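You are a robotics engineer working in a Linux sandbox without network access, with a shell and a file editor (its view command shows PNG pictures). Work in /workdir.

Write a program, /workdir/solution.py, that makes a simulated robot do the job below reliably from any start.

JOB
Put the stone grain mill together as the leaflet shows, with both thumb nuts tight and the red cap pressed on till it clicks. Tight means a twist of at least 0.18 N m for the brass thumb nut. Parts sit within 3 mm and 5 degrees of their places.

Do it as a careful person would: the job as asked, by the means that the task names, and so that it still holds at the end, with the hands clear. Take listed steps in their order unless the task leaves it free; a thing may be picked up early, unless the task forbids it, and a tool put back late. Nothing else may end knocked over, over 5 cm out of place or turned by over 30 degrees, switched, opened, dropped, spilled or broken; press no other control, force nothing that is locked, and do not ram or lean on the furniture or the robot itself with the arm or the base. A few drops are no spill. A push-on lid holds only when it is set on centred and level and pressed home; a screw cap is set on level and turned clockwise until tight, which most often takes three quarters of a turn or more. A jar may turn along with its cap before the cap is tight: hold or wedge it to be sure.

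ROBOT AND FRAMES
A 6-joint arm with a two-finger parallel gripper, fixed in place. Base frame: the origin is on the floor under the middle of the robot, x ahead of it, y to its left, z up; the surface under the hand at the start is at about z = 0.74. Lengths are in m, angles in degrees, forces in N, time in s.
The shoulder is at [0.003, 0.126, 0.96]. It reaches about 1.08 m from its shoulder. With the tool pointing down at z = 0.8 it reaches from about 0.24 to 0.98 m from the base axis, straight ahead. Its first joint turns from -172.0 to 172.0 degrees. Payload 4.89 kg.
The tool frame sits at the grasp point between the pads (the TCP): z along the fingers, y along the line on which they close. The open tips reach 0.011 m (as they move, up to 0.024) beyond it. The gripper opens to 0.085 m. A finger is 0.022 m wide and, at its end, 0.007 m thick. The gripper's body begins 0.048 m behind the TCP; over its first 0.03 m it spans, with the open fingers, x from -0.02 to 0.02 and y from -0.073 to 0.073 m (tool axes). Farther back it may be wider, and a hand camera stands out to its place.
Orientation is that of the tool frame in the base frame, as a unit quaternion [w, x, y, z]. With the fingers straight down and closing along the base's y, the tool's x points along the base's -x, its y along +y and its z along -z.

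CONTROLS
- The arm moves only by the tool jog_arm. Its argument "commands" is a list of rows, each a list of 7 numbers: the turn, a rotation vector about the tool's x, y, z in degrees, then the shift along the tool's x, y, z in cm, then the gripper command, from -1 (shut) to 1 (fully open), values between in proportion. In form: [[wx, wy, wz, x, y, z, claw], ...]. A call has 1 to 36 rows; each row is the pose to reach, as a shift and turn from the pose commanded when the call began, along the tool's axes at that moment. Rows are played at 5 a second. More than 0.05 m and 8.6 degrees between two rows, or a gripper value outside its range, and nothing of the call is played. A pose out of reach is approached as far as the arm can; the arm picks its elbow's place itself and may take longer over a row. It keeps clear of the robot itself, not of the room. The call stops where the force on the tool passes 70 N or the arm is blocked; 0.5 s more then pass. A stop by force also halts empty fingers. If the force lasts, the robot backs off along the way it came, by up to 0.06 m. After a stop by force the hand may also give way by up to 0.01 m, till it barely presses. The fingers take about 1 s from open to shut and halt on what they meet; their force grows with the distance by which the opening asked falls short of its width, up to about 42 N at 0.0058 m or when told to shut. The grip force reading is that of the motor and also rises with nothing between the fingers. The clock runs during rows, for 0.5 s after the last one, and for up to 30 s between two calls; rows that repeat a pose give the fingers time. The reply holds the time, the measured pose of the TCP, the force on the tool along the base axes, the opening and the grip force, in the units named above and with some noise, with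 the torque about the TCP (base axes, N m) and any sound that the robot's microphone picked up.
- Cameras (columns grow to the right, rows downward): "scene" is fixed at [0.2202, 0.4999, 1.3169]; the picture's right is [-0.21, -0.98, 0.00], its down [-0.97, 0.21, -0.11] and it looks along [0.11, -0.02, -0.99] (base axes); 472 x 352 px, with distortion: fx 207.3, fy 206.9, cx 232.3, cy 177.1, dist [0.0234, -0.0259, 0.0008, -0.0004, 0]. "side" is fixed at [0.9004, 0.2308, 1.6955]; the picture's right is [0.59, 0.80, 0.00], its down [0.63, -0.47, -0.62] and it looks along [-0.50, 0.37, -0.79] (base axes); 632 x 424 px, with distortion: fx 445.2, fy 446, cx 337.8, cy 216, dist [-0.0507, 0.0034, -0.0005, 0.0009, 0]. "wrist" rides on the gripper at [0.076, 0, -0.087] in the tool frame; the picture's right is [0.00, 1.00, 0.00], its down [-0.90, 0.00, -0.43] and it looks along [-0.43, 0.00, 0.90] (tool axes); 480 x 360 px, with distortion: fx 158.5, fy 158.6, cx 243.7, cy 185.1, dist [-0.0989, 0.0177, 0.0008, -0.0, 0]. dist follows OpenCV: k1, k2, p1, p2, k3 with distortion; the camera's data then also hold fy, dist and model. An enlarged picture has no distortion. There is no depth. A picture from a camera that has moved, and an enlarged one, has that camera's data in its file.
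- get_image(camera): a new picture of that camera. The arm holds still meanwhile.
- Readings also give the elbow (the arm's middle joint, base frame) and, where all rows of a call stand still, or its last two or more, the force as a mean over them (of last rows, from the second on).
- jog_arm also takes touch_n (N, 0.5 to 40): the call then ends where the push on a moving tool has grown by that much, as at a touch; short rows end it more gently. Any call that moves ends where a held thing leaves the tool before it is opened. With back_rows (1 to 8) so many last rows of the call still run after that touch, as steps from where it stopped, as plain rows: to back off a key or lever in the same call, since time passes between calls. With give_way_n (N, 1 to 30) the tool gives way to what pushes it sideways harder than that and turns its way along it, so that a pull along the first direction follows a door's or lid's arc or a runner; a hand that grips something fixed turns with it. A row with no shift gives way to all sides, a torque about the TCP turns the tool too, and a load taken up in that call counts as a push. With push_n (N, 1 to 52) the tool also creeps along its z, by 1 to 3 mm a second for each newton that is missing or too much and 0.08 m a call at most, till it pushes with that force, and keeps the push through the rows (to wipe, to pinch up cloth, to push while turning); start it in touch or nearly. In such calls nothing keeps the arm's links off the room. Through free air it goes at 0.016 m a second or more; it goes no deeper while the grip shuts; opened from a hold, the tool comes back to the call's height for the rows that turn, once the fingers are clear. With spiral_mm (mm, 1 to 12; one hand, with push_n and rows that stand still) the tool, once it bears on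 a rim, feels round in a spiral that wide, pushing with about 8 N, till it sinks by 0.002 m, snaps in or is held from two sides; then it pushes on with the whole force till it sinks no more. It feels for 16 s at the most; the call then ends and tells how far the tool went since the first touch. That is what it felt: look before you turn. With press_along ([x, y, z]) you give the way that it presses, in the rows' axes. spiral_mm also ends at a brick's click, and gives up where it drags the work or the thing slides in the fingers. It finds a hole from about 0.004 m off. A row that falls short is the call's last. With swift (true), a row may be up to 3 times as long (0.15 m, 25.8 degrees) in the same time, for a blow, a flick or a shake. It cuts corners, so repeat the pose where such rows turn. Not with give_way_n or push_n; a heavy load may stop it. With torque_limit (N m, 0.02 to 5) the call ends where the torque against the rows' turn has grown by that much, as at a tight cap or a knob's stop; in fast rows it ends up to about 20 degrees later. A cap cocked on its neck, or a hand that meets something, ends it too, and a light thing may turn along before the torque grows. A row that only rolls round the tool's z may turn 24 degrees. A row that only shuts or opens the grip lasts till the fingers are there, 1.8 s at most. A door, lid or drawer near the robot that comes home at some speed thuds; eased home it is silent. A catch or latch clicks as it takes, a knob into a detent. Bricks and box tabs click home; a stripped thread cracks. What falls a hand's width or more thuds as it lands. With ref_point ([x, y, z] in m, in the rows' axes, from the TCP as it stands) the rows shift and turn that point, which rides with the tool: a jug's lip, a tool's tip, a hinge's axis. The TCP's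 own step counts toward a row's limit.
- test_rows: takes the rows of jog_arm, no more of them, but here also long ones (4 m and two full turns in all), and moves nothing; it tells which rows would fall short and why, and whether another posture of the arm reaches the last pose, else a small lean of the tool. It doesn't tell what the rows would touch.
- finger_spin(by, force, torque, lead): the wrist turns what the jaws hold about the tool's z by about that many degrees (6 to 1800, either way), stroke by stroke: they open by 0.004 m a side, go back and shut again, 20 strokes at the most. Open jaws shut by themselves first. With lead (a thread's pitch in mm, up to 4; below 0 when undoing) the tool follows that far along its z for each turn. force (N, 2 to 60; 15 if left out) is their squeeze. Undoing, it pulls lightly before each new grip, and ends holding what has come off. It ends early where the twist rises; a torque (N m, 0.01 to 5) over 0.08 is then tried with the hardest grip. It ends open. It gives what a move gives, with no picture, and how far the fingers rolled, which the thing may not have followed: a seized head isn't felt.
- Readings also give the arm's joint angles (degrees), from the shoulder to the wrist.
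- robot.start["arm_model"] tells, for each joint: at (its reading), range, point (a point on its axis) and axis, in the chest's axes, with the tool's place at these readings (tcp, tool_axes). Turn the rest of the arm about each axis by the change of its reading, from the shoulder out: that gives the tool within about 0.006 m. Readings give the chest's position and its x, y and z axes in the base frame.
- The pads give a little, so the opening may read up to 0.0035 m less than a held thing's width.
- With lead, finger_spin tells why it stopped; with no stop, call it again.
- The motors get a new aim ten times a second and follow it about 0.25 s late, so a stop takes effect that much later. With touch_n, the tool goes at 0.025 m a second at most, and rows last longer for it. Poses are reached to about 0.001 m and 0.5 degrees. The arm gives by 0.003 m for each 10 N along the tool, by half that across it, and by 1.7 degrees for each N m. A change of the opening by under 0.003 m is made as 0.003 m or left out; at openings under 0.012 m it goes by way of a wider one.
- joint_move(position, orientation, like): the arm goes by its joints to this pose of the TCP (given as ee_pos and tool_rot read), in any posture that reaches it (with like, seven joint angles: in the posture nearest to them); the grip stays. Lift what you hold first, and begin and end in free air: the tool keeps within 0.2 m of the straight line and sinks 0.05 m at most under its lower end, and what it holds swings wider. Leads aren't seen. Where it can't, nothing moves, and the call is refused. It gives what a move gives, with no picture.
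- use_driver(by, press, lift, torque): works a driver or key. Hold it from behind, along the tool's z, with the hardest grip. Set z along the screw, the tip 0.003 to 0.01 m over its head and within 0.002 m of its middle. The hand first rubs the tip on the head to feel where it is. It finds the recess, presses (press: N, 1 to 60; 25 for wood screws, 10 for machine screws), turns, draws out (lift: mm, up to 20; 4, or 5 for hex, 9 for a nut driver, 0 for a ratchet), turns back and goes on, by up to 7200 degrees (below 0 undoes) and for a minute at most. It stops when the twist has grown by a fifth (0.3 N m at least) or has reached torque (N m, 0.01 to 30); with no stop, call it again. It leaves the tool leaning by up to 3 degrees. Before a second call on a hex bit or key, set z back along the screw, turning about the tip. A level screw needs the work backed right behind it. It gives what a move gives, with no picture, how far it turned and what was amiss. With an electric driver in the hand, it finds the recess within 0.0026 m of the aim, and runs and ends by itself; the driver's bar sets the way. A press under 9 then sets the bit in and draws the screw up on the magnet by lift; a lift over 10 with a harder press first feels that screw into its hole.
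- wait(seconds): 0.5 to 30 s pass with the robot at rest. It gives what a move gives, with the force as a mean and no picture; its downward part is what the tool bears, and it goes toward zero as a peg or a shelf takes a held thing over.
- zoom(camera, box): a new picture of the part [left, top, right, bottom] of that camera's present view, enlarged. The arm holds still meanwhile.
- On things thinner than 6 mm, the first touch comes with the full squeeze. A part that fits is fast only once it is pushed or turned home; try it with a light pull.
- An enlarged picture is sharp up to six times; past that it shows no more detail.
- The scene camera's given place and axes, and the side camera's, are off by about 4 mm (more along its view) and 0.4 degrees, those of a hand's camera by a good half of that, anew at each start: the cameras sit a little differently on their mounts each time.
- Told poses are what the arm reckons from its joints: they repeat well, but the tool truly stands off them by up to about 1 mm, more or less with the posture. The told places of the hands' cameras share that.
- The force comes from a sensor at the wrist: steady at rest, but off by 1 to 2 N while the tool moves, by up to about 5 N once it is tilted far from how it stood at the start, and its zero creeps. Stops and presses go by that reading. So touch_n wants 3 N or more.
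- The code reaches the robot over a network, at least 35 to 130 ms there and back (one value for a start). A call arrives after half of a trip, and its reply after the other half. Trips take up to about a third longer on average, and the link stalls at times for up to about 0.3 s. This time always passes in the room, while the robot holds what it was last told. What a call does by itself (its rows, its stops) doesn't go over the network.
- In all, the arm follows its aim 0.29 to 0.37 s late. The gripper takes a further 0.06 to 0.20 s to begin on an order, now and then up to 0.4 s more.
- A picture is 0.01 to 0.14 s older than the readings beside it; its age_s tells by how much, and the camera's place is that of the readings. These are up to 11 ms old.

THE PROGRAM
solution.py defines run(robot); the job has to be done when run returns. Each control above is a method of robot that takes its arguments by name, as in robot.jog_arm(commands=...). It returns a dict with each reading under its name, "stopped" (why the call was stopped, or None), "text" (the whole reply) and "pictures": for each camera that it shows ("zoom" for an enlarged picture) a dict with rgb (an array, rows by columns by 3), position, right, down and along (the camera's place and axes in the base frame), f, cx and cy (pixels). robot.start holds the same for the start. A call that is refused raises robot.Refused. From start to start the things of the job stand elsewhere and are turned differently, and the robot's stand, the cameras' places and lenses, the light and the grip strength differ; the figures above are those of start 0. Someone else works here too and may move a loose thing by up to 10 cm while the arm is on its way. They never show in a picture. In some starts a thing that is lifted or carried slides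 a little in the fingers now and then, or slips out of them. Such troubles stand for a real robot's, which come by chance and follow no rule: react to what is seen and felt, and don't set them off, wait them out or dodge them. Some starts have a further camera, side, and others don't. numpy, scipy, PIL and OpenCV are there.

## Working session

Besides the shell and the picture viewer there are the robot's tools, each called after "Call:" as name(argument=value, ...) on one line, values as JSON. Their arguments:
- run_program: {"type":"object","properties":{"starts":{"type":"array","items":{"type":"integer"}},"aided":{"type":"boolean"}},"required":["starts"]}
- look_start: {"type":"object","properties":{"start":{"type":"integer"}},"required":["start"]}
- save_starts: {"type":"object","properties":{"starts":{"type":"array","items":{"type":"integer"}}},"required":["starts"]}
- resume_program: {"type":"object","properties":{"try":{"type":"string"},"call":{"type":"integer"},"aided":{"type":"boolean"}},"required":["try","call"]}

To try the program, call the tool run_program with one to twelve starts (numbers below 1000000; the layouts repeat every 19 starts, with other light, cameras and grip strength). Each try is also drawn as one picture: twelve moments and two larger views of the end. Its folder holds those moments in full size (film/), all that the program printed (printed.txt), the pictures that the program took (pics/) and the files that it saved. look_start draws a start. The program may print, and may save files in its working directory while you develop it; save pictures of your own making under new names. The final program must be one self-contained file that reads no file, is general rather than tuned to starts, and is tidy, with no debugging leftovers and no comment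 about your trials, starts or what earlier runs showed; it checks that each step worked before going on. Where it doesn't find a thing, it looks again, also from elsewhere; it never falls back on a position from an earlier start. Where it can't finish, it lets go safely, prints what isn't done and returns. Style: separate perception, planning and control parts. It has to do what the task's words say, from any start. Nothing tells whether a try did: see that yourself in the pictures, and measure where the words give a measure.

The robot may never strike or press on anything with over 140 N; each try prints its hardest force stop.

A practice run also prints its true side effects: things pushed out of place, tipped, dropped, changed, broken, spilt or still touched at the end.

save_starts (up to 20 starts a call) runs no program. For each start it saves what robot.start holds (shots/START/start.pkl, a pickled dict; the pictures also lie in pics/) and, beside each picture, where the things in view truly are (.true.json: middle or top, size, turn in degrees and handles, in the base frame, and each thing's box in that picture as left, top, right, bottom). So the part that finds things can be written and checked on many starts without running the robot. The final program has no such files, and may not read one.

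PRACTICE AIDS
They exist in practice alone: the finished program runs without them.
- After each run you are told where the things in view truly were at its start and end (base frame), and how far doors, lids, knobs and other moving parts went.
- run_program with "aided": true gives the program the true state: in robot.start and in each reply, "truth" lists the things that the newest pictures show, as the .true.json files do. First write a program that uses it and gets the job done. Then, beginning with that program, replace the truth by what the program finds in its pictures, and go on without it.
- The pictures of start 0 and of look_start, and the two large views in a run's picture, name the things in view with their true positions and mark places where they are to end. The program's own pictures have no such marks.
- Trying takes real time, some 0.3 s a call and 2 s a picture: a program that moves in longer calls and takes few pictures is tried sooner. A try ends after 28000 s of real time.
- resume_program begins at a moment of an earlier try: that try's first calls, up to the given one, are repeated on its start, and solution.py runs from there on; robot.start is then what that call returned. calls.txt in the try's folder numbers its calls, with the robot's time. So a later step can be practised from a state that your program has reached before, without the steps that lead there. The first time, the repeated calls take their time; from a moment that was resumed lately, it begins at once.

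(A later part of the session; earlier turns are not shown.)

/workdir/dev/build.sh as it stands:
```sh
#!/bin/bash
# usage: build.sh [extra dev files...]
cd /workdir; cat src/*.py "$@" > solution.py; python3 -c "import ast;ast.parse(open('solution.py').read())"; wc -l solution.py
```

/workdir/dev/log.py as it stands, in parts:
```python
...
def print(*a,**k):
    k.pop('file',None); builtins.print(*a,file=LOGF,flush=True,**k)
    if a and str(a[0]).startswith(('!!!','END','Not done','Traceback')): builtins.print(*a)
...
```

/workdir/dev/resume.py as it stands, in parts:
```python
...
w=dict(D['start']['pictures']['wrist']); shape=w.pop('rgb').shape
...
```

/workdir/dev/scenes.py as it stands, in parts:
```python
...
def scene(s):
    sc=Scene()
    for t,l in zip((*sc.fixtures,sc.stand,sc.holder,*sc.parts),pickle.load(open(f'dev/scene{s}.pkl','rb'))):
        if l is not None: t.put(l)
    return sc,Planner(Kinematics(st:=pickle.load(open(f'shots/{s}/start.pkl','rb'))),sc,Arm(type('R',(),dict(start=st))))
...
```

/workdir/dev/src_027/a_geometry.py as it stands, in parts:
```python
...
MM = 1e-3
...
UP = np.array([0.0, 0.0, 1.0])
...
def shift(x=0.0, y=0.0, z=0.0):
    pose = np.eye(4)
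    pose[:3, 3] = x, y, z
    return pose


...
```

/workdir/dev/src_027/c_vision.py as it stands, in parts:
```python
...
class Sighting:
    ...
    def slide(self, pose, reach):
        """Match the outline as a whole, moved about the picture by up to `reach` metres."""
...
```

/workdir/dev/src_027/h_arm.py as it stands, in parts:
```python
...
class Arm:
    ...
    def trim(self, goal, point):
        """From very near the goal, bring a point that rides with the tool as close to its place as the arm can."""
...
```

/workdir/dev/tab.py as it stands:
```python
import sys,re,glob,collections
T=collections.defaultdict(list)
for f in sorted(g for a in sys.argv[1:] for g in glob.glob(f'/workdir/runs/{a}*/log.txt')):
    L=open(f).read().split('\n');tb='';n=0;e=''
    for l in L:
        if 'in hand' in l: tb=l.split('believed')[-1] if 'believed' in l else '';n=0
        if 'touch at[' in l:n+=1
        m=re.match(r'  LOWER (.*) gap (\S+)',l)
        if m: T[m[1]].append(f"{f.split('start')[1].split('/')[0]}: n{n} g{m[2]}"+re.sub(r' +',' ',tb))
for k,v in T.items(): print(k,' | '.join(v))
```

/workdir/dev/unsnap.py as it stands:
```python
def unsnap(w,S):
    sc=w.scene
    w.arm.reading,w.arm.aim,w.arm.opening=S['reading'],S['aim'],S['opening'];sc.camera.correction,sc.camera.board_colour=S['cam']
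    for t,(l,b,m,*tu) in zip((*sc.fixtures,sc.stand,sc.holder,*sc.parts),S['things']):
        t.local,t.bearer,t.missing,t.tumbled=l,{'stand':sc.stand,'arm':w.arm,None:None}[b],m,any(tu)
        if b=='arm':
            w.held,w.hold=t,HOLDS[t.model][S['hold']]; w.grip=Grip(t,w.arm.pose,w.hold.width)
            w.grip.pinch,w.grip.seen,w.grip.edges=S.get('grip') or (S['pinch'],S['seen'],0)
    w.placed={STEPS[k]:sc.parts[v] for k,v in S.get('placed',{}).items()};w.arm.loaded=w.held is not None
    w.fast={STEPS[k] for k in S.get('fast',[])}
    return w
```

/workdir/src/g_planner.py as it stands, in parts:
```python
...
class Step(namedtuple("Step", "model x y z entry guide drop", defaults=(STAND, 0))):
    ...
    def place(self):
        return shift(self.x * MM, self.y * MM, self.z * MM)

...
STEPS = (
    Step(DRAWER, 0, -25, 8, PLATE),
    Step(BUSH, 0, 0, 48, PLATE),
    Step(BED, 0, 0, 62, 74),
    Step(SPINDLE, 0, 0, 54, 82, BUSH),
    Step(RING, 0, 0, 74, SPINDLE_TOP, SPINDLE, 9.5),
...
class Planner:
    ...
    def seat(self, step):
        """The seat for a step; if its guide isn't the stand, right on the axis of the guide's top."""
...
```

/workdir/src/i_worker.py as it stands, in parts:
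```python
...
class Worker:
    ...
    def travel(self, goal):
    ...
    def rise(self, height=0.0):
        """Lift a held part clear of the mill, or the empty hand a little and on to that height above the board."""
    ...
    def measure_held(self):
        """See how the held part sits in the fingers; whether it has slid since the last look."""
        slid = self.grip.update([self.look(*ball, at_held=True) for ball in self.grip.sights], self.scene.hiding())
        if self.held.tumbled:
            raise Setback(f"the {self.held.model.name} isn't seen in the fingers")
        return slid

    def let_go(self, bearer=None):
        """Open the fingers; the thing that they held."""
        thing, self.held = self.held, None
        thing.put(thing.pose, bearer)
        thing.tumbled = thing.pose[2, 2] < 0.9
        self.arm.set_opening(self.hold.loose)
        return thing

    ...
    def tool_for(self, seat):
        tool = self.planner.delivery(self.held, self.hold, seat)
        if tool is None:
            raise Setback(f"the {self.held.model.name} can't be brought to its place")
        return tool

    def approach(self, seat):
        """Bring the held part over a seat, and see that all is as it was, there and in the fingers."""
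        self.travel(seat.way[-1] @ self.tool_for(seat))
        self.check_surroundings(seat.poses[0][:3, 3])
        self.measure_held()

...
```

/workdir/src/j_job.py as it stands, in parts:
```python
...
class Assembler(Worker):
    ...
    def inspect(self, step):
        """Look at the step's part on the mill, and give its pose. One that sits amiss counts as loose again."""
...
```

```bash
cd /workdir; for r in runs/026_start66 runs/027_start77 runs/027_start91 runs/028_start100; do echo "$r: "; sed -n "/place \['bronze bush/,/TRUE bronze/p" $r/log.txt | grep -E "touch|LOWER|TRUE|in hand|trim" | cut -c1-150; done; python3 dev/tab.py 027 2>/dev/null | head -40
```

```text
runs/026_start66: 
    in hand  d [ 0.03 -0.02  0.02 -0.08  0.21 -0.  ] true-believed [-0.2  -0.23 -0.59] tilt 0/0.2
  trim err [0.07 0.15 0.25] [0.13 0.   0.13]
    #192 jog_ar [5] touch at[ 0.05  0.07 54.75] F=[-1.1 -0.3  0.7] T=[ 0.08 -0.06 -0.05] w=27.9 
    in hand  d [-0.04 -0.01 -0.01 -0.05 -0.28 -0.  ] true-believed [-0.17 -0.31 -0.38] tilt 0/0.3
    #195 jog_ar [5] touch at[-0.72  0.12 54.76] F=[-0.6 -0.3 -0.1] T=[ 0.11 -0.01 -0.01] w=27.9 
    #197 jog_ar [5] touch at[-0.08  0.01 54.96] F=[-3.3  1.  -0.2] T=[ 0.13  0.06 -0.04] w=27.9 
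    #199 jog_ar [5] touch at[-0.31  0.34 54.86] F=[-1.4 -0.5 -0.7] T=[ 0.14 -0.04 -0.02] w=27.9 
    #201 jog_ar [5] touch at[-0.1   0.03 54.56] F=[-0.4 -0.1 -0.9] T=[ 0.13 -0.08 -0.01] w=27.9 
  LOWER bronze bush gap -1.0 in stand [ 0.04  0.1  46.96] yaw -130.5 tilt 0.2 F [-1.14  3.69  1.14]
  TRUE bronze bush [ 0.1  1.  61. ] foot 48 yaw 234.0 tilt 0 | stand [0.349, 0.706, 0.851] -85.0
runs/027_start77: 
    in hand  d [-0.02  0.04 -0.   -0.18  0.13 -0.01] true-believed [-0.64  0.14 -0.19] tilt 0/0.4
  trim err [ 0.34 -0.69 -0.16] [-0.09 -0.17 -0.07]
    #150 jog_ar [5] touch at[ 0.1   0.55 55.14] F=[-0.4  1.   0.5] T=[-0.08 -0.07  0.03] w=26.9 
    in hand  d [-0.07 -0.04 -0.    0.23 -0.29  0.03] true-believed [-0.44 -0.51 -0.48] tilt 0/0.5
    #153 jog_ar [5] touch at[ 0.04  0.32 55.34] F=[0.2 0.9 0.3] T=[-0.02  0.02  0.  ] w=26.9 
    #155 jog_ar [5] touch at[ 0.16  0.3  55.24] F=[1.  2.7 0.3] T=[0.05 0.06 0.02] w=26.9 
    #157 jog_ar [5] touch at[ 0.25  0.88 55.04] F=[-0.5  1.1  1.1] T=[-0.01 -0.03  0.02] w=26.9 
    #159 jog_ar [5] touch at[ 0.29  0.79 54.95] F=[-0.7  1.  -0.2] T=[-0.09 -0.08  0.02] w=26.9 
    #161 jog_ar [5] touch at[ 0.22  0.05 55.34] F=[0.1 1.1 0.5] T=[0.01 0.01 0.  ] w=26.9 
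    #163 jog_ar [5] touch at[ 0.33  0.96 55.04] F=[-2.8  2.   0.6] T=[-0.14  0.05  0.  ] w=26.9 
    #165 jog_ar [5] touch at[ 0.32  0.7  55.05] F=[-0.1  0.7  0.2] T=[-0.06  0.01 -0.01] w=26.9 
    #167 jog_ar [5] touch at[-0.16  0.84 54.84] F=[ 0.  -0.5 -0.2] T=[0.05 0.01 0.  ] w=26.9 
    #169 jog_ar [5] touch at[ 0.04  0.83 54.94] F=[-0.9  1.2  0.1] T=[-0.02 -0.08  0.03] w=26.9 
    #171 jog_ar [5] touch at[ 0.03  0.16 55.05] F=[0.4 4.2 0.3] T=[ 0.01 -0.05  0.  ] w=26.9 
    #173 jog_ar [5] touch at[ 0.35  0.64 54.84] F=[-2.3  1.5  1.4] T=[-0.02  0.14  0.  ] w=26.9 
    #175 jog_ar [5] touch at[ 0.04  0.76 47.24] F=[0.1 0.7 1. ] T=[-0.09  0.04  0.02] w=26.9 
  LOWER bronze bush gap -0.8 in stand [ 0.04  0.76 47.24] yaw 110.0 tilt 0.5 F [0.1 0.7 1. ]
  TRUE bronze bush [-1.  1. 61.] foot 48 yaw -55.0 tilt 0 | stand [0.472, 0.67, 0.851] -88.0
runs/027_start91: 
    in hand  d [-0.03  0.01  0.03 -0.07 -0.01 -0.  ] true-believed [0.29 0.12 0.31] tilt 1/0.3
  trim err [0.23 0.32 0.18] [0.01 0.47 0.16]
    #192 jog_ar [5] touch at[ 0.24  0.23 55.78] F=[ 0.5 -0.5  1.7] T=[0.06 0.07 0.  ] w=27.2 
    in hand  d [-0.03  0.01  0.01 -0.06 -0.25 -0.  ] true-believed [0.13 0.21 0.2 ] tilt 0/0.1
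    #195 jog_ar [5] touch at[ 0.33 -0.35 55.88] F=[ 0.8 -0.1  1.2] T=[0.06 0.14 0.  ] w=27.2 
    #197 jog_ar [5] touch at[ 0.29 -0.56 55.97] F=[ 1.  -0.3  0.9] T=[0.06 0.15 0.  ] w=27.2 
    #199 jog_ar [5] touch at[ 0.18  0.28 55.97] F=[ 1.3 -1.4  0.8] T=[0.15 0.17 0.01] w=27.2 
    #201 jog_ar [5] touch at[ 0.38  0.42 55.87] F=[ 1.5 -0.9  1.1] T=[0.06 0.18 0.01] w=27.2 
    #203 jog_ar [5] touch at[ 0.28  0.41 47.98] F=[ 0.29 -0.95  4.5 ] T=[0.02 0.12 0.  ] w=27.2 
  LOWER bronze bush gap -0.0 in stand [ 0.28  0.41 47.98] yaw 50.4 tilt 0.2 F [ 0.29 -0.95  4.5 ]
  TRUE bronze bush [ 0.  0. 61.] foot 48 yaw 35.0 tilt 0 | stand [0.38, 0.627, 0.851] 0.0
runs/028_start100: 
    in hand  d [ 0.01 -0.    0.02 -0.06  0.06 -0.  ] true-believed [ 0.1   0.   -0.13] tilt 0/0.2
  trim err [ 0.14 -0.15 -0.25] [-0.11  0.23 -0.09]
    #274 jog_ar [5] touch at[ 0.17  0.31 59.55] F=[-0.3  0.1 -0.7] T=[ 0.03 -0.02  0.01] w=27.8 
    in hand  d [-0.02  0.02  0.   -0.13 -0.06 -0.01] true-believed [ 0.31 -0.11 -0.44] tilt 0/0.3
    #277 jog_ar [5] touch at[ 0.66  0.88 60.34] F=[-0.4  0.7 -0.3] T=[-0.09 -0.01 -0.01] w=27.8 
    #279 jog_ar [5] touch at[ 0.34 -0.02 54.94] F=[-0.4  0.3  0.2] T=[ 0.03 -0.04  0.01] w=27.8 
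    in hand  d [-0.02 -0.    0.    0.06 -0.15  0.  ] true-believed [-0.05 -0.05 -0.03] tilt 0/0.2
    #282 jog_ar [5] touch at[ 0.24  0.37 55.05] F=[-0.9  0.4 -0.4] T=[ 0.   -0.06  0.  ] w=27.8 
    #284 jog_ar [5] touch at[ 0.11 -0.18 54.85] F=[-1.1  3.  -1.2] T=[0.14 0.   0.01] w=27.8 
    #286 jog_ar [5] touch at[ 0.22 -0.16 54.95] F=[-0.4  0.2 -0.1] T=[0.04 0.02 0.01] w=27.8 
    #288 jog_ar [5] touch at[ 0.01 -0.08 54.94] F=[-0.7  0.8 -0.6] T=[0.02 0.02 0.  ] w=27.8 
    #290 jog_ar [5] touch at[ 0.73 -0.29 55.35] F=[-0.9  2.4 -0.3] T=[0.13 0.03 0.  ] w=27.8 
    #292 jog_ar [5] touch at[ 0.72  0.2  55.14] F=[-3.5  0.6  1. ] T=[-0.04  0.02  0.  ] w=27.8 
    #294 jog_ar [5] touch at[ 0.52  0.06 55.05] F=[-0.7  1.  -0.1] T=[0.01 0.02 0.  ] w=27.8 
  LOWER bronze bush gap -0.8 in stand [-0.17  0.09 47.25] yaw 120.1 tilt 0.3 F [-0.93 -0.2   3.11]
  TRUE bronze bush [ 0.  0. 61.] foot 48 yaw 37.0 tilt 0 | stand [0.39, 0.491, 0.851] -52.0
bronze bush 77: n1 g-0.2 [ 1.18 -0.71 -0.08] tilt 1/0.4 | 77: n12 g-0.8 [-0.44 -0.51 -0.48] tilt 0/0.5 | 78: n1 g-0.4 [-0.37 0.28 0.58] tilt 0/0.4 | 79: n0 g-0.5 [ 0.69 -0.17 0.69] tilt 0/0.4 | 82: n1 g-0.3 [-1.13 -1.06 0.68] tilt 0/0.2 | 83: n1 g-0.1 [-0.46 -0.02 1.1 ] tilt 0/0.1 | 84: n0 g-0.7 [ 0.61 -0.02 0.42] tilt 0/0.3 | 88: n0 g-0.5 [ 0.49 0.2 -0.32] tilt 0/0.3 | 89: n0 g-1.0 [-0.21 -1.15 0.34] tilt 0/0.2 | 90: n1 g-0.1 [-0.41 -0.19 0.32] tilt 0/0.3 | 91: n5 g-0.0 [0.13 0.21 0.2 ] tilt 0/0.1 | 92: n1 g-0.2 [0.03 0.77 0.99] tilt 0/0.0 | 94: n0 g-0.3 [ 0.4 -0.66 0.08] tilt 1/0.4
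bed stone 77: n0 g-0.5 [-0.85 0.39 -0.01] tilt 1/0.4 | 78: n1 g-0.7 [ 0.31 -0.09 0.29] tilt 0/0.4 | 79: n1 g-0.4 [ 0.48 0.12 -0.05] tilt 1/0.1 | 82: n1 g-0.3 [-0.1 0.58 0.65] tilt 0/0.2 | 83: n1 g-0.5 [ 0.05 -0.55 0.54] tilt 1/0.3 | 84: n1 g-0.8 [-0.19 0.15 0.39] tilt 1/0.6 | 88: n0 g-0.4 [-0.15 -0.2 -0.72] tilt 1/0.2 | 89: n1 g-0.0 [-0.62 -0.88 0.82] tilt 0/0.5 | 90: n1 g-1.2 [ 0.02 -0.38 -0.31] tilt 1/0.4 | 91: n0 g-1.3 [ 0.46 0.03 -0.39] tilt 1/0.1 | 92: n1 g-0.3 [0.17 0.22 0.04] tilt 0/0.3 | 94: n1 g-0.4 [ 0.63 -0.49 0.01] tilt 1/0.2
spindle 77: n0 g-0.9 [ 0.24 -0.05 -0.88] tilt 0/0.1 | 78: n1 g-0.1 [0.86 0. 0.04] tilt 1/0.5 | 79: n0 g-0.5 [ 0.85 0.14 -0.14] tilt 0/0.3 | 82: n0 g0.2 [0.6 0.66 0.58] tilt 0/0.2 | 83: n1 g-0.6 [ 1.1 0.68 -0.27] tilt 0/0.2 | 84: n1 g-0.2 [ 0.27 0.14 -0.35] tilt 1/0.6 | 88: n1 g0.4 [-0.33 -0.19 -0.7 ] tilt 1/0.5 | 89: n0 g-0.4 [-0.32 0.36 0.2 ] tilt 0/0.5 | 90: n0 g-0.3 [ 0.34 -0.28 -0.04] tilt 0/0.2 | 91: n1 g0.3 [ 0.06 -0.19 0.28] tilt 0/0.1 | 92: n1 g0.3 [0.32 0.43 1.07] tilt 0/0.3 | 94: n1 g-0.2 [ 1.22 -1.04 0.15] tilt 0/0.3
white ring 77: n0 g-2.7 [ 0.67 0.31 -0.51] tilt 1/0.3 | 78: n0 g-2.2 [-0.34 -0.3 0.42] tilt 0/0.4 | 79: n0 g-3.0 [ 0.29 -0.14 1.13] tilt 0/0.2 | 82: n0 g-2.5 [1.21 0.55 0.08] tilt 0/0.2 | 83: n0 g-2.2 [ 0.53 -0.6 0.35] tilt 0/0.4 | 84: n0 g-2.2 [ 0.34 -0.3 -0.58] tilt 0/0.2 | 88: n0 g-2.3 [ 0.15 -0.1 -0.59] tilt 0/0.1 | 89: n0 g-2.9 [ 0.17 -0.53 0.09] tilt 0/0.2 | 90: n0 g-2.3 [ 0.25 0.18 -0.45] tilt 0/0.1 | 91: n0 g-1.7 [ 0.13 -0.34 -0.08] tilt 0/0.2 | 92: n0 g-2.4 [-0.01 -0.42 0.85] tilt 0/0.3 | 94: n0 g-2.8 [-0.49 -0.2 0.13] tilt 0/0.4
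runner stone 77: n1 g-0.7 [ 0.52 -0.74 -0.87] tilt 0/0.1 | 78: n0 g-1.3 [0.63 0.21 0.14] tilt 0/0.3 | 79: n0 g-1.1 [-0.23 0.11 -0.26] tilt 1/0.6 | 82: n1 g-0.6 [1.08 0.85 0.32] tilt 1/0.4 | 83: n1 g0.1 [0.83 0.18 0.34] tilt 0/0.1 | 84: n1 g-0.6 [0.03 0.56 0.08] tilt 0/0.1 | 88: n1 g-0.8 [ 0.21 0.14 -0.24] tilt 0/0.2 | 89: n1 g-0.6 [0.57 0.04 0.5 ] tilt 0/0.3 | 90: n1 g-0.7 [-0.01 -0.59 0.44] tilt 0/0.2 | 91: n1 g-0.9 [ 0.49 0.08 -0.38] tilt 0/0.4 | 92: n0 g-0.8 [-0.32 -0.67 1.13] tilt 0/0.4 | 94: n0 g-1.5 [-0.5 0.74 -0.9 ] tilt 0/0.2
casing 77: n1 g0.7 [-0.96 1.19 -1.09] tilt 3/0.1 | 78: n1 g-0.5 [ 0.58 -1.37 -1.13] tilt 2/1.2 | 79: n1 g0.3 [ 0.16 -0.52 0.55] tilt 2/0.5 | 82: n0 g-0.1 [-0.09 -0.52 0.03] tilt 0/0.3 | 82: n1 g0.5 [ 0.09 -1.52 -1.18] tilt 2/1.2 | 83: n1 g0.5 [0.7 0.18 0.06] tilt 1/0.2 | 84: n1 g0.5 [-0.23 -0.55 0.46] tilt 0/0.4 | 84: n1 g1.5 [ 0.99 0.61 -0.18] tilt 1/1.6 | 88: n1 g0.3 [ 0.05 0.35 -0.6 ] tilt 0/0.2 | 89: n1 g-0.2 [0.4 0.12 1.21] tilt 1/0.6 | 90: n1 g1.0 [ 0.22 -0.57 -0.04] tilt 3/1.3 | 91: n1 g1.1 [ 0.04 -0.47 -0.65] tilt 2/1.0 | 92: n1 g0.9 [ 0.56 -0.55 1.22] tilt 1/0.3 | 94: n1 g0.7 [ 0.05 1.72 -1.28] tilt 2/0.2
hopper 77: n1 g-0.3 [-0.08 -0.41 -0.9 ] tilt 1/0.3 | 78: n1 g-0.4 [ 0.31 -1.6 -0.69] tilt 3/1.1 | 79: n1 g-0.7 [ 0.71 -0.06 2. ] tilt 1/0.4 | 82: n1 g-0.4 [1.3 0.49 1.05] tilt 2/0.8 | 83: n1 g-1.2 [0.7 0.45 0.89] tilt 3/2.2 | 84: n0 g-0.4 [-0.06 1.83 -0.58] tilt 2/0.6 | 88: n1 g1.5 [0.83 1.35 1.88] tilt 3/1.9 | 89: n0 g-0.3 [ 0.17 -1.16 0.55] tilt 1/0.3 | 90: n1 g-0.2 [-0.44 0.75 1.98] tilt 3/1.9 | 91: n1 g0.2 [0.91 0.54 1.8 ] tilt 1/0.3 | 92: n1 g1.8 [0.26 1.85 3.63] tilt 5/1.7 | 94: n1 g-0.1 [-0.03 0.31 1.42] tilt 1/0.5
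sleeve 77: n1 g0.3 [-0.35 0.75 0.68] tilt 0/0.4 | 77: n1 g0.2 [0.26 0.68 0.2 ] tilt 0/0.1 | 78: n1 g-0.1 [-0.69 0.78 0.72] tilt 0/0.4 | 78: n0 g-0.8 [-0.78 -0.57 1.17] tilt 0/0.3 | 79: n0 g-0.5 [-0.06 0.11 0.02] tilt 0/0.2 | 79: n1 g0.7 [ 0.04 -0.08 1.24] tilt 0/0.5 | 82: n0 g-0.1 [ 1.55 -0.46 0.08] tilt 1/0.3 | 82: n0 g-1.0 [ 1.38 -0.12 -0.66] tilt 0/0.1 | 83: n1 g0.4 [-0.17 -0.6 0.55] tilt 0/0.3 | 83: n1 g0.5 [ 0.18 -0.74 0.54] tilt 0/0.4 | 84: n0 g-0.0 [-0.21 -0.13 0.35] tilt 0/0.2 | 84: n1 g-0.3 [ 0.46 -0.01 0.42] tilt 0/0.5 | 88: n1 g0.4 [-0.13 -0.26 0.58] tilt 0/0.2 | 88: n0 g0.2 [-0.64 0.62 0.28] tilt 1/0.5 | 89: n1 g1.0 [-0.4 -0.48 1.56] tilt 0/0.2 | 89: n1 g-0.5 [ 0.84 -0.48 0.22] tilt 0/0.2 | 90: n0 g-0.4 [-0.1 -0.19 0.55] tilt 0/0.3 | 90: n1 g-0.1 [-0.7 0.21 0.84] tilt 0/0.5 | 91: n1 g0.7 [-0.59 -0.12 1.4 ] tilt 0/0.2 | 91: n0 g-0.9 [ 0.95 0.11 -0.09] tilt 0/0.2 | 91: n1 g0.3 [-0.56 -0.07 0.67] tilt 0/0.4 | 92: n0 g-0.7 [ 0.95 -0.05 1. ] tilt 0/0.4 | 92: n1 g0.3 [-0.33 -0.23 1.07] tilt 0/0.2 | 94: n1 g-0.3 [-0.35 -0.97 1.02] tilt 0/0.2 | 94: n1 g-0.0 [-0.52 -0.62 -0.02] tilt 0/0.4
bridge bar 77: n1 g0.8 [-0.24 0.79 0.25] tilt 0/0.1 | 78: n1 g0.1 [-0.13 0.06 0.56] tilt 0/0.5 | 79: n1 g0.5 [-0. -0.33 1.38] tilt 0/0.2 | 82: n1 g0.2 [-1. -0.27 0.74] tilt 0/0.5 | 83: n1 g0.6 [ 0.05 -0.25 0.48] tilt 0/0.2 | 84: n1 g0.2 [-0.29 -0.24 0.22] tilt 0/0.2 | 88: n1 g0.2 [-0.33 0.02 -0.56] tilt 0/0.3 | 89: n1 g0.4 [ 0.32 -0.66 0.65] tilt 0/0.1 | 90: n1 g0.5 [ 0.21 -0.02 0.56] tilt 0/0.0 | 91: n1 g0.6 [-0.29 0.37 0.28] tilt 0/0.3 | 92: n1 g0.7 [ 0.04 -0.4 1.19] tilt 0/0.3 | 94: n1 g0.3 [-0.01 -0.45 1.26] tilt 0/0.1
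thumb nut 77: n1 g-0.1 [ 0.33 1.02 -0.08] tilt 0/0.5 | 77: n1 g-0.3 [-0.6 0.65 -0.56] tilt 0/0.2 | 78: n1 g-1.0 [-0.02 -0.12 0.14] tilt 0/0.2 | 78: n1 g-0.6 [ 0.98 -0.73 0.41] tilt 0/0.2 | 79: n1 g-0.3 [-0.06 0.14 0.26] tilt 0/0.2 | 79: n1 g-0.2 [ 0.71 -0.15 0.5 ] tilt 0/0.2 | 82: n1 g-0.3 [-0.49 0.19 0.22] tilt 0/0.4 | 82: n1 g-0.0 [-0.29 -0.11 0.28] tilt 0/0.4 | 83: n1 g0.5 [ 0.78 -0.22 -0.32] tilt 0/0.2 | 83: n1 g0.2 [0.25 0.29 0.43] tilt 0/0.2 | 84: n1 g-0.8 [ 0.39 -0.54 -0.1 ] tilt 0/0.1 | 84: n1 g-0.3 [ 0.3 0.79 -0.22] tilt 0/0.3 | 88: n1 g0.2 [-0.13 -0.11 -0.2 ] tilt 0/0.2 | 88: n1 g-0.3 [-0.28 0.11 -0.67] tilt 0/0.5 | 89: n1 g0.1 [ 0.05 -0.07 1.1 ] tilt 0/0.4 | 89: n1 g-0.1 [0.36 0.22 0.48] tilt 0/0.5 | 90: n1 g-0.8 [0.01 0.23 0.23] tilt 0/0.0 | 90: n1 g-0.0 [ 0.54 -0.27 0.29] tilt 0/0.2 | 91: n1 g-0.9 [ 0.98 -0.29 -0.58] tilt 0/0.5 | 91: n1 g0.7 [ 0.48 -0.39 -0.08] tilt 1/0.4 | 92: n1 g-0.9 [ 0.79 -0.47 0.09] tilt 0/0.5 | 92: n1 g-0.8 [0.03 0.45 0.52] tilt 0/0.1 | 94: n1 g-0.4 [-0.13 1.08 0.69] tilt 1/0.2 | 94: n1 g0.1 [ 0.36 0.57 -0.16] tilt 0/0.6
crank 77: n1 g-0.5 [-0.13 -0.17 -0.1 ] tilt 1/0.2 | 78: n1 g-0.1 [0.1 0.21 0.86] tilt 0/0.3 | 79: n0 g-0.3 [-0.22 -0.55 0.43] tilt 0/0.2 | 82: n1 g0.8 [-1.21 -0.76 0.77] tilt 0/0.1 | 83: n1 g-0.7 [ 0.34 -0.21 0.71] tilt 1/0.6 | 84: n0 g-0.4 [0.17 0.91 0.32] tilt 87/86.8 | 84: n1 g0.2 [-0.65 0.06 0.8 ] tilt 0/0.4 | 88: n1 g-0.2 [0.01 0.06 0.38] tilt 2/1.5 | 88: n0 g-0.2 [ 0.55 -0.16 -0.5 ] tilt 0/0.6 | 88: n1 g-0.9 [-0.1 -0.2 -1.68] tilt 1/1.1 | 89: n1 g-0.6 [ 0.11 -0.55 0.03] tilt 88/87.2 | 89: n0 g-0.8 [-0.78 -0.78 -0.14] tilt 0/0.4 | 90: n1 g-0.4 [-0.28 0.13 -0.17] tilt 0/0.1 | 91: n1 g0.0 [0.06 0.05 0.48] tilt 4/4.3 | 92: n0 g-1.2 [ 1.1 -0.27 0.46] tilt 1/0.7 | 94: n1 g0.2 [ 1.11 0.39 -0.04] tilt 87/87.4 | 94: n0 g-0.6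 [ 0.66 -1.13 0.04] tilt 1/0.2 | 94: n0 g-1.0 [-0.72 -0.96 -0.46] tilt 0/0.3
red cap 77: n0 g-0.9 [-0.85 -0.34 0.71] tilt 0/0.1 | 78: n1 g-0.9 [-0.71 -0.38 1.48] tilt 0/0.3 | 79: n0 g-1.7 [ 0.74 -0.4 0.58] tilt 0/0.2 | 82: n0 g-1.8 [-0.45 -1.09 0.51] tilt 0/0.2 | 83: n0 g-1.4 [ 0.38 -0.28 0.55] tilt 0/0.4 | 84: n0 g-2.1 [ 0.99 -0.13 -0.28] tilt 0/0.1 | 88: n0 g-1.5 [-0.18 -0.84 0.08] tilt 0/0.2 | 89: n0 g-1.5 [0.23 0.25 0.77] tilt 0/0.3 | 90: n0 g-1.4 [-0.17 0.12 0.33] tilt 0/0.2 | 91: n0 g-1.7 [0.26 0.2 0.03] tilt 0/0.1 | 92: n0 g-2.7 [ 1.26 -0.29 -0.05] tilt 1/0.2 | 94: n0 g-1.8 [-0.12 -0.81 -0.24] tilt 0/0.2
flour catcher 88: n0 g-0.8 [ 1.59 -0.18 -1.58] tilt 2/1.1 | 91: n1 g-0.1 [0.03 0.3 0.21] tilt 1/0.2
```

```bash
cd /workdir; cat > dev/x10.py <<'E'
def experiment(w):
    step=STEPS[1]; seat=w.planner.seat(step); arm=w.arm; part=w.held
    w.approach(seat)
    tool=w.tool_for(seat); place=tool@part.local
    mouth=shift(z=5*MM-w.planner.STANDOFF)@seat.way[-1]@tool
    for k,off in enumerate([(0,0),(0.6,0),(-0.6,0),(0,0.6),(0,-0.6),(0,0)]):
        m=shift(off[0]*MM,off[1]*MM,0)@mouth
        w.travel(m); arm.trim(m,part.local[:3,3])
        for F in (5,4,4,4) if k<5 else (5,):
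            arm.slide(((place-arm.aim@part.local)[2,3]-2.5*MM)*UP,2*MM,touch_n=F)
            short=(part.pose-place)[2,3]; print('try',k,'F',F,'short %.1f'%(short*1e3),arm.force)
            if short<1.8*MM: break
        if k<5: arm.slide(20*MM*UP); w.measure_held()
    w.placed[step]=w.let_go(w.scene.stand); part.local=step.place.copy(); w.rise(0.07); w.inspect(step)
E
python3 dev/resume.py 028_start95 332 dev/x10.py
```

```text
2486 solution.py
ok
```

Call:
resume_program(try="028_start95", call=332, aided=true)

```text
start 95: the program ran to its end; ended at 774 s after 61 calls; force stops 0; side effects: none; picture: runs/029_start95/film.png
truly, at the start (base frame, m): beech mill stand middle [0.369, 0.494, 0.851], turned 177.0 degrees; bronze bush middle [0.223, 0.62, 0.765], turned -112.0 degrees; flat-sided bed stone middle [-0.025, 0.505, 0.762], turned 0.0 degrees; steel spindle middle [-0.008, 0.62, 0.84], turned 0.0 degrees; white spacer ring middle [0.017, 0.368, 0.756], turned 167.0 degrees; round runner stone middle [0.09, 0.505, 0.768], turned 0.0 degrees; beech casing middle [0.52, 0.595, 0.781], turned 0.0 degrees; copper hopper middle [0.691, 0.593, 0.778], turned -80.0 degrees; dark bridge bar middle [0.547, 0.341, 0.758], turned 179.0 degrees; black crank middle [0.094, 0.62, 0.789], turned 0.0 degrees; flour catcher middle [0.216, 0.361, 0.77], turned 179.0 degrees; black sleeve middle [0.308, 0.382, 0.777], turned 83.0 degrees; black sleeve middle [0.388, 0.593, 0.777], turned 47.0 degrees; brass thumb nut middle [0.351, 0.353, 0.759], turned 159.0 degrees; brass thumb nut middle [0.604, 0.499, 0.759], turned 165.0 degrees; red spindle cap middle [0.511, 0.4, 0.759], turned -58.0 degrees
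truly, at the end (base frame, m): beech mill stand middle [0.402, 0.543, 0.851], turned 127.0 degrees; bronze bush middle [0.402, 0.543, 0.813], turned -111.0 degrees; flat-sided bed stone middle [-0.025, 0.505, 0.762], turned 0.0 degrees; steel spindle middle [-0.008, 0.62, 0.84], turned 0.0 degrees; white spacer ring middle [0.017, 0.368, 0.756], turned 167.0 degrees; round runner stone middle [0.09, 0.505, 0.768], turned 0.0 degrees; beech casing middle [0.29, 0.471, 0.781], turned 2.0 degrees; copper hopper middle [0.691, 0.593, 0.778], turned -80.0 degrees; dark bridge bar middle [0.547, 0.341, 0.758], turned 179.0 degrees; black crank middle [0.094, 0.62, 0.789], turned 0.0 degrees; flour catcher middle [0.429, 0.562, 0.778], turned 127.0 degrees; black sleeve middle [0.308, 0.382, 0.777], turned 83.0 degrees; black sleeve middle [0.192, 0.529, 0.777], turned 46.0 degrees; brass thumb nut middle [0.351, 0.353, 0.759], turned 159.0 degrees; brass thumb nut middle [0.604, 0.499, 0.759], turned 165.0 degrees; red spindle cap middle [0.511, 0.4, 0.759], turned -58.0 degrees
END real 50 s, cpu 3, sim 774 s, calls 393
```

```bash
cd /workdir; grep -E "try|touch|TRUE|INSPECT" runs/029_start95/log.txt | cut -c1-160
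```

```text
    #341 jog_ar [5] touch at[-0.57 -0.4  60.64] F=[-0.2  0.7  0.4] T=[-0.07  0.04  0.01] w=27.3 
try 0 F 5 short 12.6 [-0.2  0.7  0.4]
    #342 jog_ar [4] touch at[-0.43 -0.38 60.44] F=[-0.3  1.1 -0.4] T=[-0.06  0.01  0.01] w=27.3 
try 0 F 4 short 12.4 [-0.3  1.1 -0.4]
    #343 jog_ar [4] touch at[-0.23 -0.28 59.74] F=[-0.6  0.7 -0.5] T=[-0.06  0.    0.01] w=27.3 
try 0 F 4 short 11.7 [-0.6  0.7 -0.5]
    #344 jog_ar [4] touch at[-0.31 -0.22 55.34] F=[0.2 0.  0.5] T=[0.03 0.04 0.01] w=27.3 
try 0 F 4 short 7.3 [0.2 0.  0.5]
    #351 jog_ar [5] touch at[-0.9  -0.46 60.27] F=[-0.4  0.5  0.8] T=[-0.04  0.01  0.01] w=27.3 
try 1 F 5 short 12.3 [-0.4  0.5  0.8]
    #352 jog_ar [4] touch at[-0.68 -0.45 60.17] F=[-0.2  0.2  0.8] T=[0.01 0.04 0.01] w=27.3 
try 1 F 4 short 12.2 [-0.2  0.2  0.8]
    #353 jog_ar [4] touch at[-0.56 -0.29 60.07] F=[-0.2  0.   0.7] T=[0.03 0.03 0.01] w=27.3 
try 1 F 4 short 12.1 [-0.2  0.   0.7]
    #354 jog_ar [4] touch at[-0.32 -0.47 59.67] F=[-0.4  0.8 -0.2] T=[-0.07  0.    0.01] w=27.3 
try 1 F 4 short 11.7 [-0.4  0.8 -0.2]
    #361 jog_ar [5] touch at[-0.2   0.5  55.32] F=[0.8 0.8 0.9] T=[-0.08 -0.02  0.  ] w=27.3 
try 2 F 5 short 7.3 [0.8 0.8 0.9]
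    #362 jog_ar [4] touch at[-0.29  0.44 55.32] F=[0.5 1.1 0.9] T=[-0.09 -0.09  0.01] w=27.3 
try 2 F 4 short 7.3 [0.5 1.1 0.9]
    #363 jog_ar [4] touch at[-0.31  0.58 55.32] F=[-0.1  0.9  0.6] T=[-0.08 -0.11  0.01] w=27.3 
try 2 F 4 short 7.3 [-0.1  0.9  0.6]
    #364 jog_ar [4] touch at[-0.18  0.35 55.32] F=[0.5 0.7 0.7] T=[-0.06 -0.04  0.01] w=27.3 
try 2 F 4 short 7.3 [0.5 0.7 0.7]
    #371 jog_ar [5] touch at[ 0.96 -0.9  60.39] F=[-0.7  0.   0.3] T=[-0.07  0.02  0.  ] w=27.3 
try 3 F 5 short 12.4 [-0.7  0.   0.3]
    #372 jog_ar [4] touch at[ 0.93 -0.59 60.29] F=[-0.1  0.1  0.2] T=[-0.06  0.01  0.  ] w=27.3 
try 3 F 4 short 12.3 [-0.1  0.1  0.2]
    #373 jog_ar [4] touch at[ 0.84 -0.56 60.19] F=[0.3 0.  0.3] T=[-0.05  0.04  0.  ] w=27.3 
try 3 F 4 short 12.2 [0.3 0.  0.3]
    #374 jog_ar [4] touch at[ 0.68 -0.44 59.69] F=[-0.1  0.2 -0.6] T=[-0.06 -0.03  0.01] w=27.3 
try 3 F 4 short 11.7 [-0.1  0.2 -0.6]
try 4 F 5 short -0.9 [-0.4  -0.45  3.65]
    #384 jog_ar [5] touch at[-0.07 -0.34 47.33] F=[-0.57 -0.03  2.95] T=[-0.11  0.01  0.01] w=27.3 
try 5 F 5 short -0.7 [-0.57 -0.03  2.95]
  INSPECT bronze bush [-0.04 -0.35 -0.22 -0.04  0.03 -0.03]
  TRUE bronze bush [ 0.  0. 61.] foot 48 yaw -238.0 tilt 0 | stand [0.402, 0.543, 0.851] 127.0
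```

```bash
cd /workdir; cat > dev/x10.py <<'E'
def experiment(w):
    step=STEPS[1]; seat=w.planner.seat(step); arm=w.arm; part=w.held
    w.approach(seat)
    tool=w.tool_for(seat); place=tool@part.local
    mouth=shift(z=5*MM-w.planner.STANDOFF)@seat.way[-1]@tool
    rng=np.random.default_rng(0)
    for k in range(20):
        off=rng.normal(size=2)*.3
        m=shift(off[0]*MM,off[1]*MM,0)@mouth
        w.travel(m); arm.trim(m,part.local[:3,3])
        for F in (5,9,14) if k<10 else (5,):
            arm.slide(((place-arm.aim@part.local)[2,3]-2.5*MM-(F-5)*.3*MM)*UP,2*MM,touch_n=F)
            short=(part.pose-place)[2,3]; print('try',k,'F',F,'short %.1f'%(short*1e3),arm.force)
            if short<1.8*MM: break
        if k>=10 and 5*MM<short<9*MM: break
        arm.slide(20*MM*UP); w.measure_held()
    w.placed[step]=w.let_go(w.scene.stand); part.local=step.place.copy(); w.rise(0.07); w.inspect(step)
E
python3 dev/resume.py 028_start95 332 dev/x10.py
```

```text
2489 solution.py
ok
```

Call:
resume_program(try="028_start95", call=332, aided=true)

```text
start 95: the program ran to its end; ended at 818 s after 90 calls; force stops 0; side effects: none; picture: runs/030_start95/film.png
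truly, at the start (base frame, m): beech mill stand middle [0.369, 0.494, 0.851], turned 177.0 degrees; bronze bush middle [0.223, 0.62, 0.765], turned -112.0 degrees; flat-sided bed stone middle [-0.025, 0.505, 0.762], turned 0.0 degrees; steel spindle middle [-0.008, 0.62, 0.84], turned 0.0 degrees; white spacer ring middle [0.017, 0.368, 0.756], turned 167.0 degrees; round runner stone middle [0.09, 0.505, 0.768], turned 0.0 degrees; beech casing middle [0.52, 0.595, 0.781], turned 0.0 degrees; copper hopper middle [0.691, 0.593, 0.778], turned -80.0 degrees; dark bridge bar middle [0.547, 0.341, 0.758], turned 179.0 degrees; black crank middle [0.094, 0.62, 0.789], turned 0.0 degrees; flour catcher middle [0.216, 0.361, 0.77], turned 179.0 degrees; black sleeve middle [0.308, 0.382, 0.777], turned 83.0 degrees; black sleeve middle [0.388, 0.593, 0.777], turned 47.0 degrees; brass thumb nut middle [0.351, 0.353, 0.759], turned 159.0 degrees; brass thumb nut middle [0.604, 0.499, 0.759], turned 165.0 degrees; red spindle cap middle [0.511, 0.4, 0.759], turned -58.0 degrees
truly, at the end (base frame, m): beech mill stand middle [0.402, 0.543, 0.851], turned 127.0 degrees; bronze bush middle [0.402, 0.543, 0.813], turned -110.0 degrees; flat-sided bed stone middle [-0.025, 0.505, 0.762], turned 0.0 degrees; steel spindle middle [-0.008, 0.62, 0.84], turned 0.0 degrees; white spacer ring middle [0.017, 0.368, 0.756], turned 167.0 degrees; round runner stone middle [0.09, 0.505, 0.768], turned 0.0 degrees; beech casing middle [0.29, 0.471, 0.781], turned 2.0 degrees; copper hopper middle [0.691, 0.593, 0.778], turned -80.0 degrees; dark bridge bar middle [0.547, 0.341, 0.758], turned 179.0 degrees; black crank middle [0.094, 0.62, 0.789], turned 0.0 degrees; black sleeve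 middle [0.308, 0.382, 0.777], turned 83.0 degrees; black sleeve middle [0.192, 0.529, 0.777], turned 46.0 degrees; brass thumb nut middle [0.351, 0.353, 0.759], turned 159.0 degrees; brass thumb nut middle [0.604, 0.499, 0.759], turned 165.0 degrees; red spindle cap middle [0.511, 0.4, 0.759], turned -58.0 degrees; grain mill board middle [0.33, 0.5, 0.746], turned 0.0 degrees
END real 79 s, cpu 4, sim 818 s, calls 422
```

```bash
cd /workdir; grep -E "try|TRUE|INSPECT|SLID" runs/030_start95/log.txt | cut -c1-160
```

```text
try 0 F 5 short -0.5 [0.3 0.1 0.8]
try 1 F 5 short -0.5 [0.1 0.6 0.6]
try 2 F 5 short 12.3 [-0.8  0.1  0.1]
try 2 F 9 short 7.2 [0.  0.3 0.5]
try 2 F 14 short 6.9 [-0.6 -0.5  0.9]
try 3 F 5 short 11.8 [ 0.3  0.6 -0.2]
try 3 F 9 short -0.8 [-1.32 -0.52  6.55]
try 4 F 5 short 7.1 [0.  0.9 1.4]
try 4 F 9 short 7.1 [0.  0.8 0.5]
try 4 F 14 short 6.8 [-0.7  0.6  1.4]
try 5 F 5 short -0.5 [-0.22  0.27  2.35]
try 6 F 5 short -0.6 [0.6 0.5 0.5]
try 7 F 5 short -0.8 [-0.42 -0.36  2.57]
try 8 F 5 short 6.5 [1.  0.5 0.7]
try 8 F 9 short 6.3 [ 1.4  1.2 -0.3]
try 8 F 14 short -1.2 [2.1  1.   7.29]
try 9 F 5 short -1.3 [0.53 0.55 1.75]
try 10 F 5 short 6.5 [0.4 0.2 0.4]
  INSPECT bronze bush [ 0.47  0.3   0.03 -0.04  0.04 -0.25]
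  TRUE bronze bush [ 0.  0. 61.] foot 48 yaw -237.0 tilt 0 | stand [0.402, 0.543, 0.851] 127.0
```

```bash
cd /workdir; cat > /tmp/d4.py <<'E'
import glob,re,numpy as np,collections
R=collections.defaultdict(list)
for f in glob.glob('runs/02[678]*/log.txt'):
    for m in re.finditer(r'INSPECT (.*?) \[(.*?)\]',open(f).read()):
        R[m.group(1)].append([float(x) for x in m.group(2).split()])
np.set_printoptions(precision=1,suppress=True,linewidth=200)
for k,v in R.items():
    v=np.array(v)
    if k in('flour catcher',): v=v[np.abs(v[:,1])<4]
    if k=='thumb nut': v=v[v[:,2]<2]
    print(k,len(v),'shift',np.sort(np.linalg.norm(v[:,:3],axis=1))[-4:],'tilt',np.sort(np.linalg.norm(v[:,3:5],axis=1))[-4:],'yaw',np.sort(np.abs(v[:,5]))[-4:],'z',v[:,2].min(),v[:,2].max())
E
python3 /tmp/d4.py
```

```text
flour catcher 26 shift [2.  2.  2.4 2.7] tilt [0.9 1.1 2.3 3.1] yaw [0.4 0.6 0.8 1. ] z -2.37 1.79
bronze bush 26 shift [1.1 1.1 1.2 1.2] tilt [0.3 0.4 0.5 0.5] yaw [0.5 0.5 0.6 0.8] z -1.05 0.68
bed stone 26 shift [1.4 1.4 1.6 1.6] tilt [0.6 0.6 0.6 1. ] yaw [0.5 0.5 0.5 0.6] z -1.23 -0.04
spindle 26 shift [1.  1.1 1.3 1.4] tilt [0.3 0.3 0.4 0.4] yaw [0.9 1.1 1.1 1.3] z -0.81 1.13
white ring 25 shift [1.7 1.9 2.1 2.1] tilt [1.9 1.9 2.  2. ] yaw [0.8 0.9 0.9 1. ] z -1.82 2.06
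runner stone 24 shift [1.6 1.6 1.7 1.7] tilt [0.5 0.5 0.7 0.7] yaw [1.9 2.  2.1 2.7] z -1.59 1.12
casing 24 shift [1.7 1.7 1.7 1.9] tilt [0.9 0.9 1.  1.1] yaw [0.8 0.8 0.9 0.9] z -1.21 0.53
hopper 24 shift [2.1 2.2 2.3 2.3] tilt [0.2 0.2 0.3 0.6] yaw [0.9 0.9 0.9 1. ] z -0.73 1.06
sleeve 48 shift [1.2 1.6 2.1 2.4] tilt [0.7 0.8 1.8 2. ] yaw [0.9 0.9 0.9 0.9] z -1.51 0.62
bridge bar 24 shift [0.9 0.9 0.9 1. ] tilt [0.4 0.4 0.5 0.6] yaw [0.3 0.3 0.3 0.5] z -0.24 0.69
thumb nut 99 shift [1.4 1.4 1.6 2. ] tilt [1.1 1.2 1.2 1.2] yaw [0.8 1.  1.  1. ] z -0.97 1.98
crank 22 shift [1.3 1.3 1.3 1.6] tilt [2.2 2.3 2.3 2.6] yaw [2. 2. 2. 2.] z -1.02 0.77
red cap 22 shift [1.5 1.5 1.7 1.8] tilt [0.5 0.6 0.6 0.8] yaw [0.7 0.7 0.9 1. ] z -1.4 0.05
```

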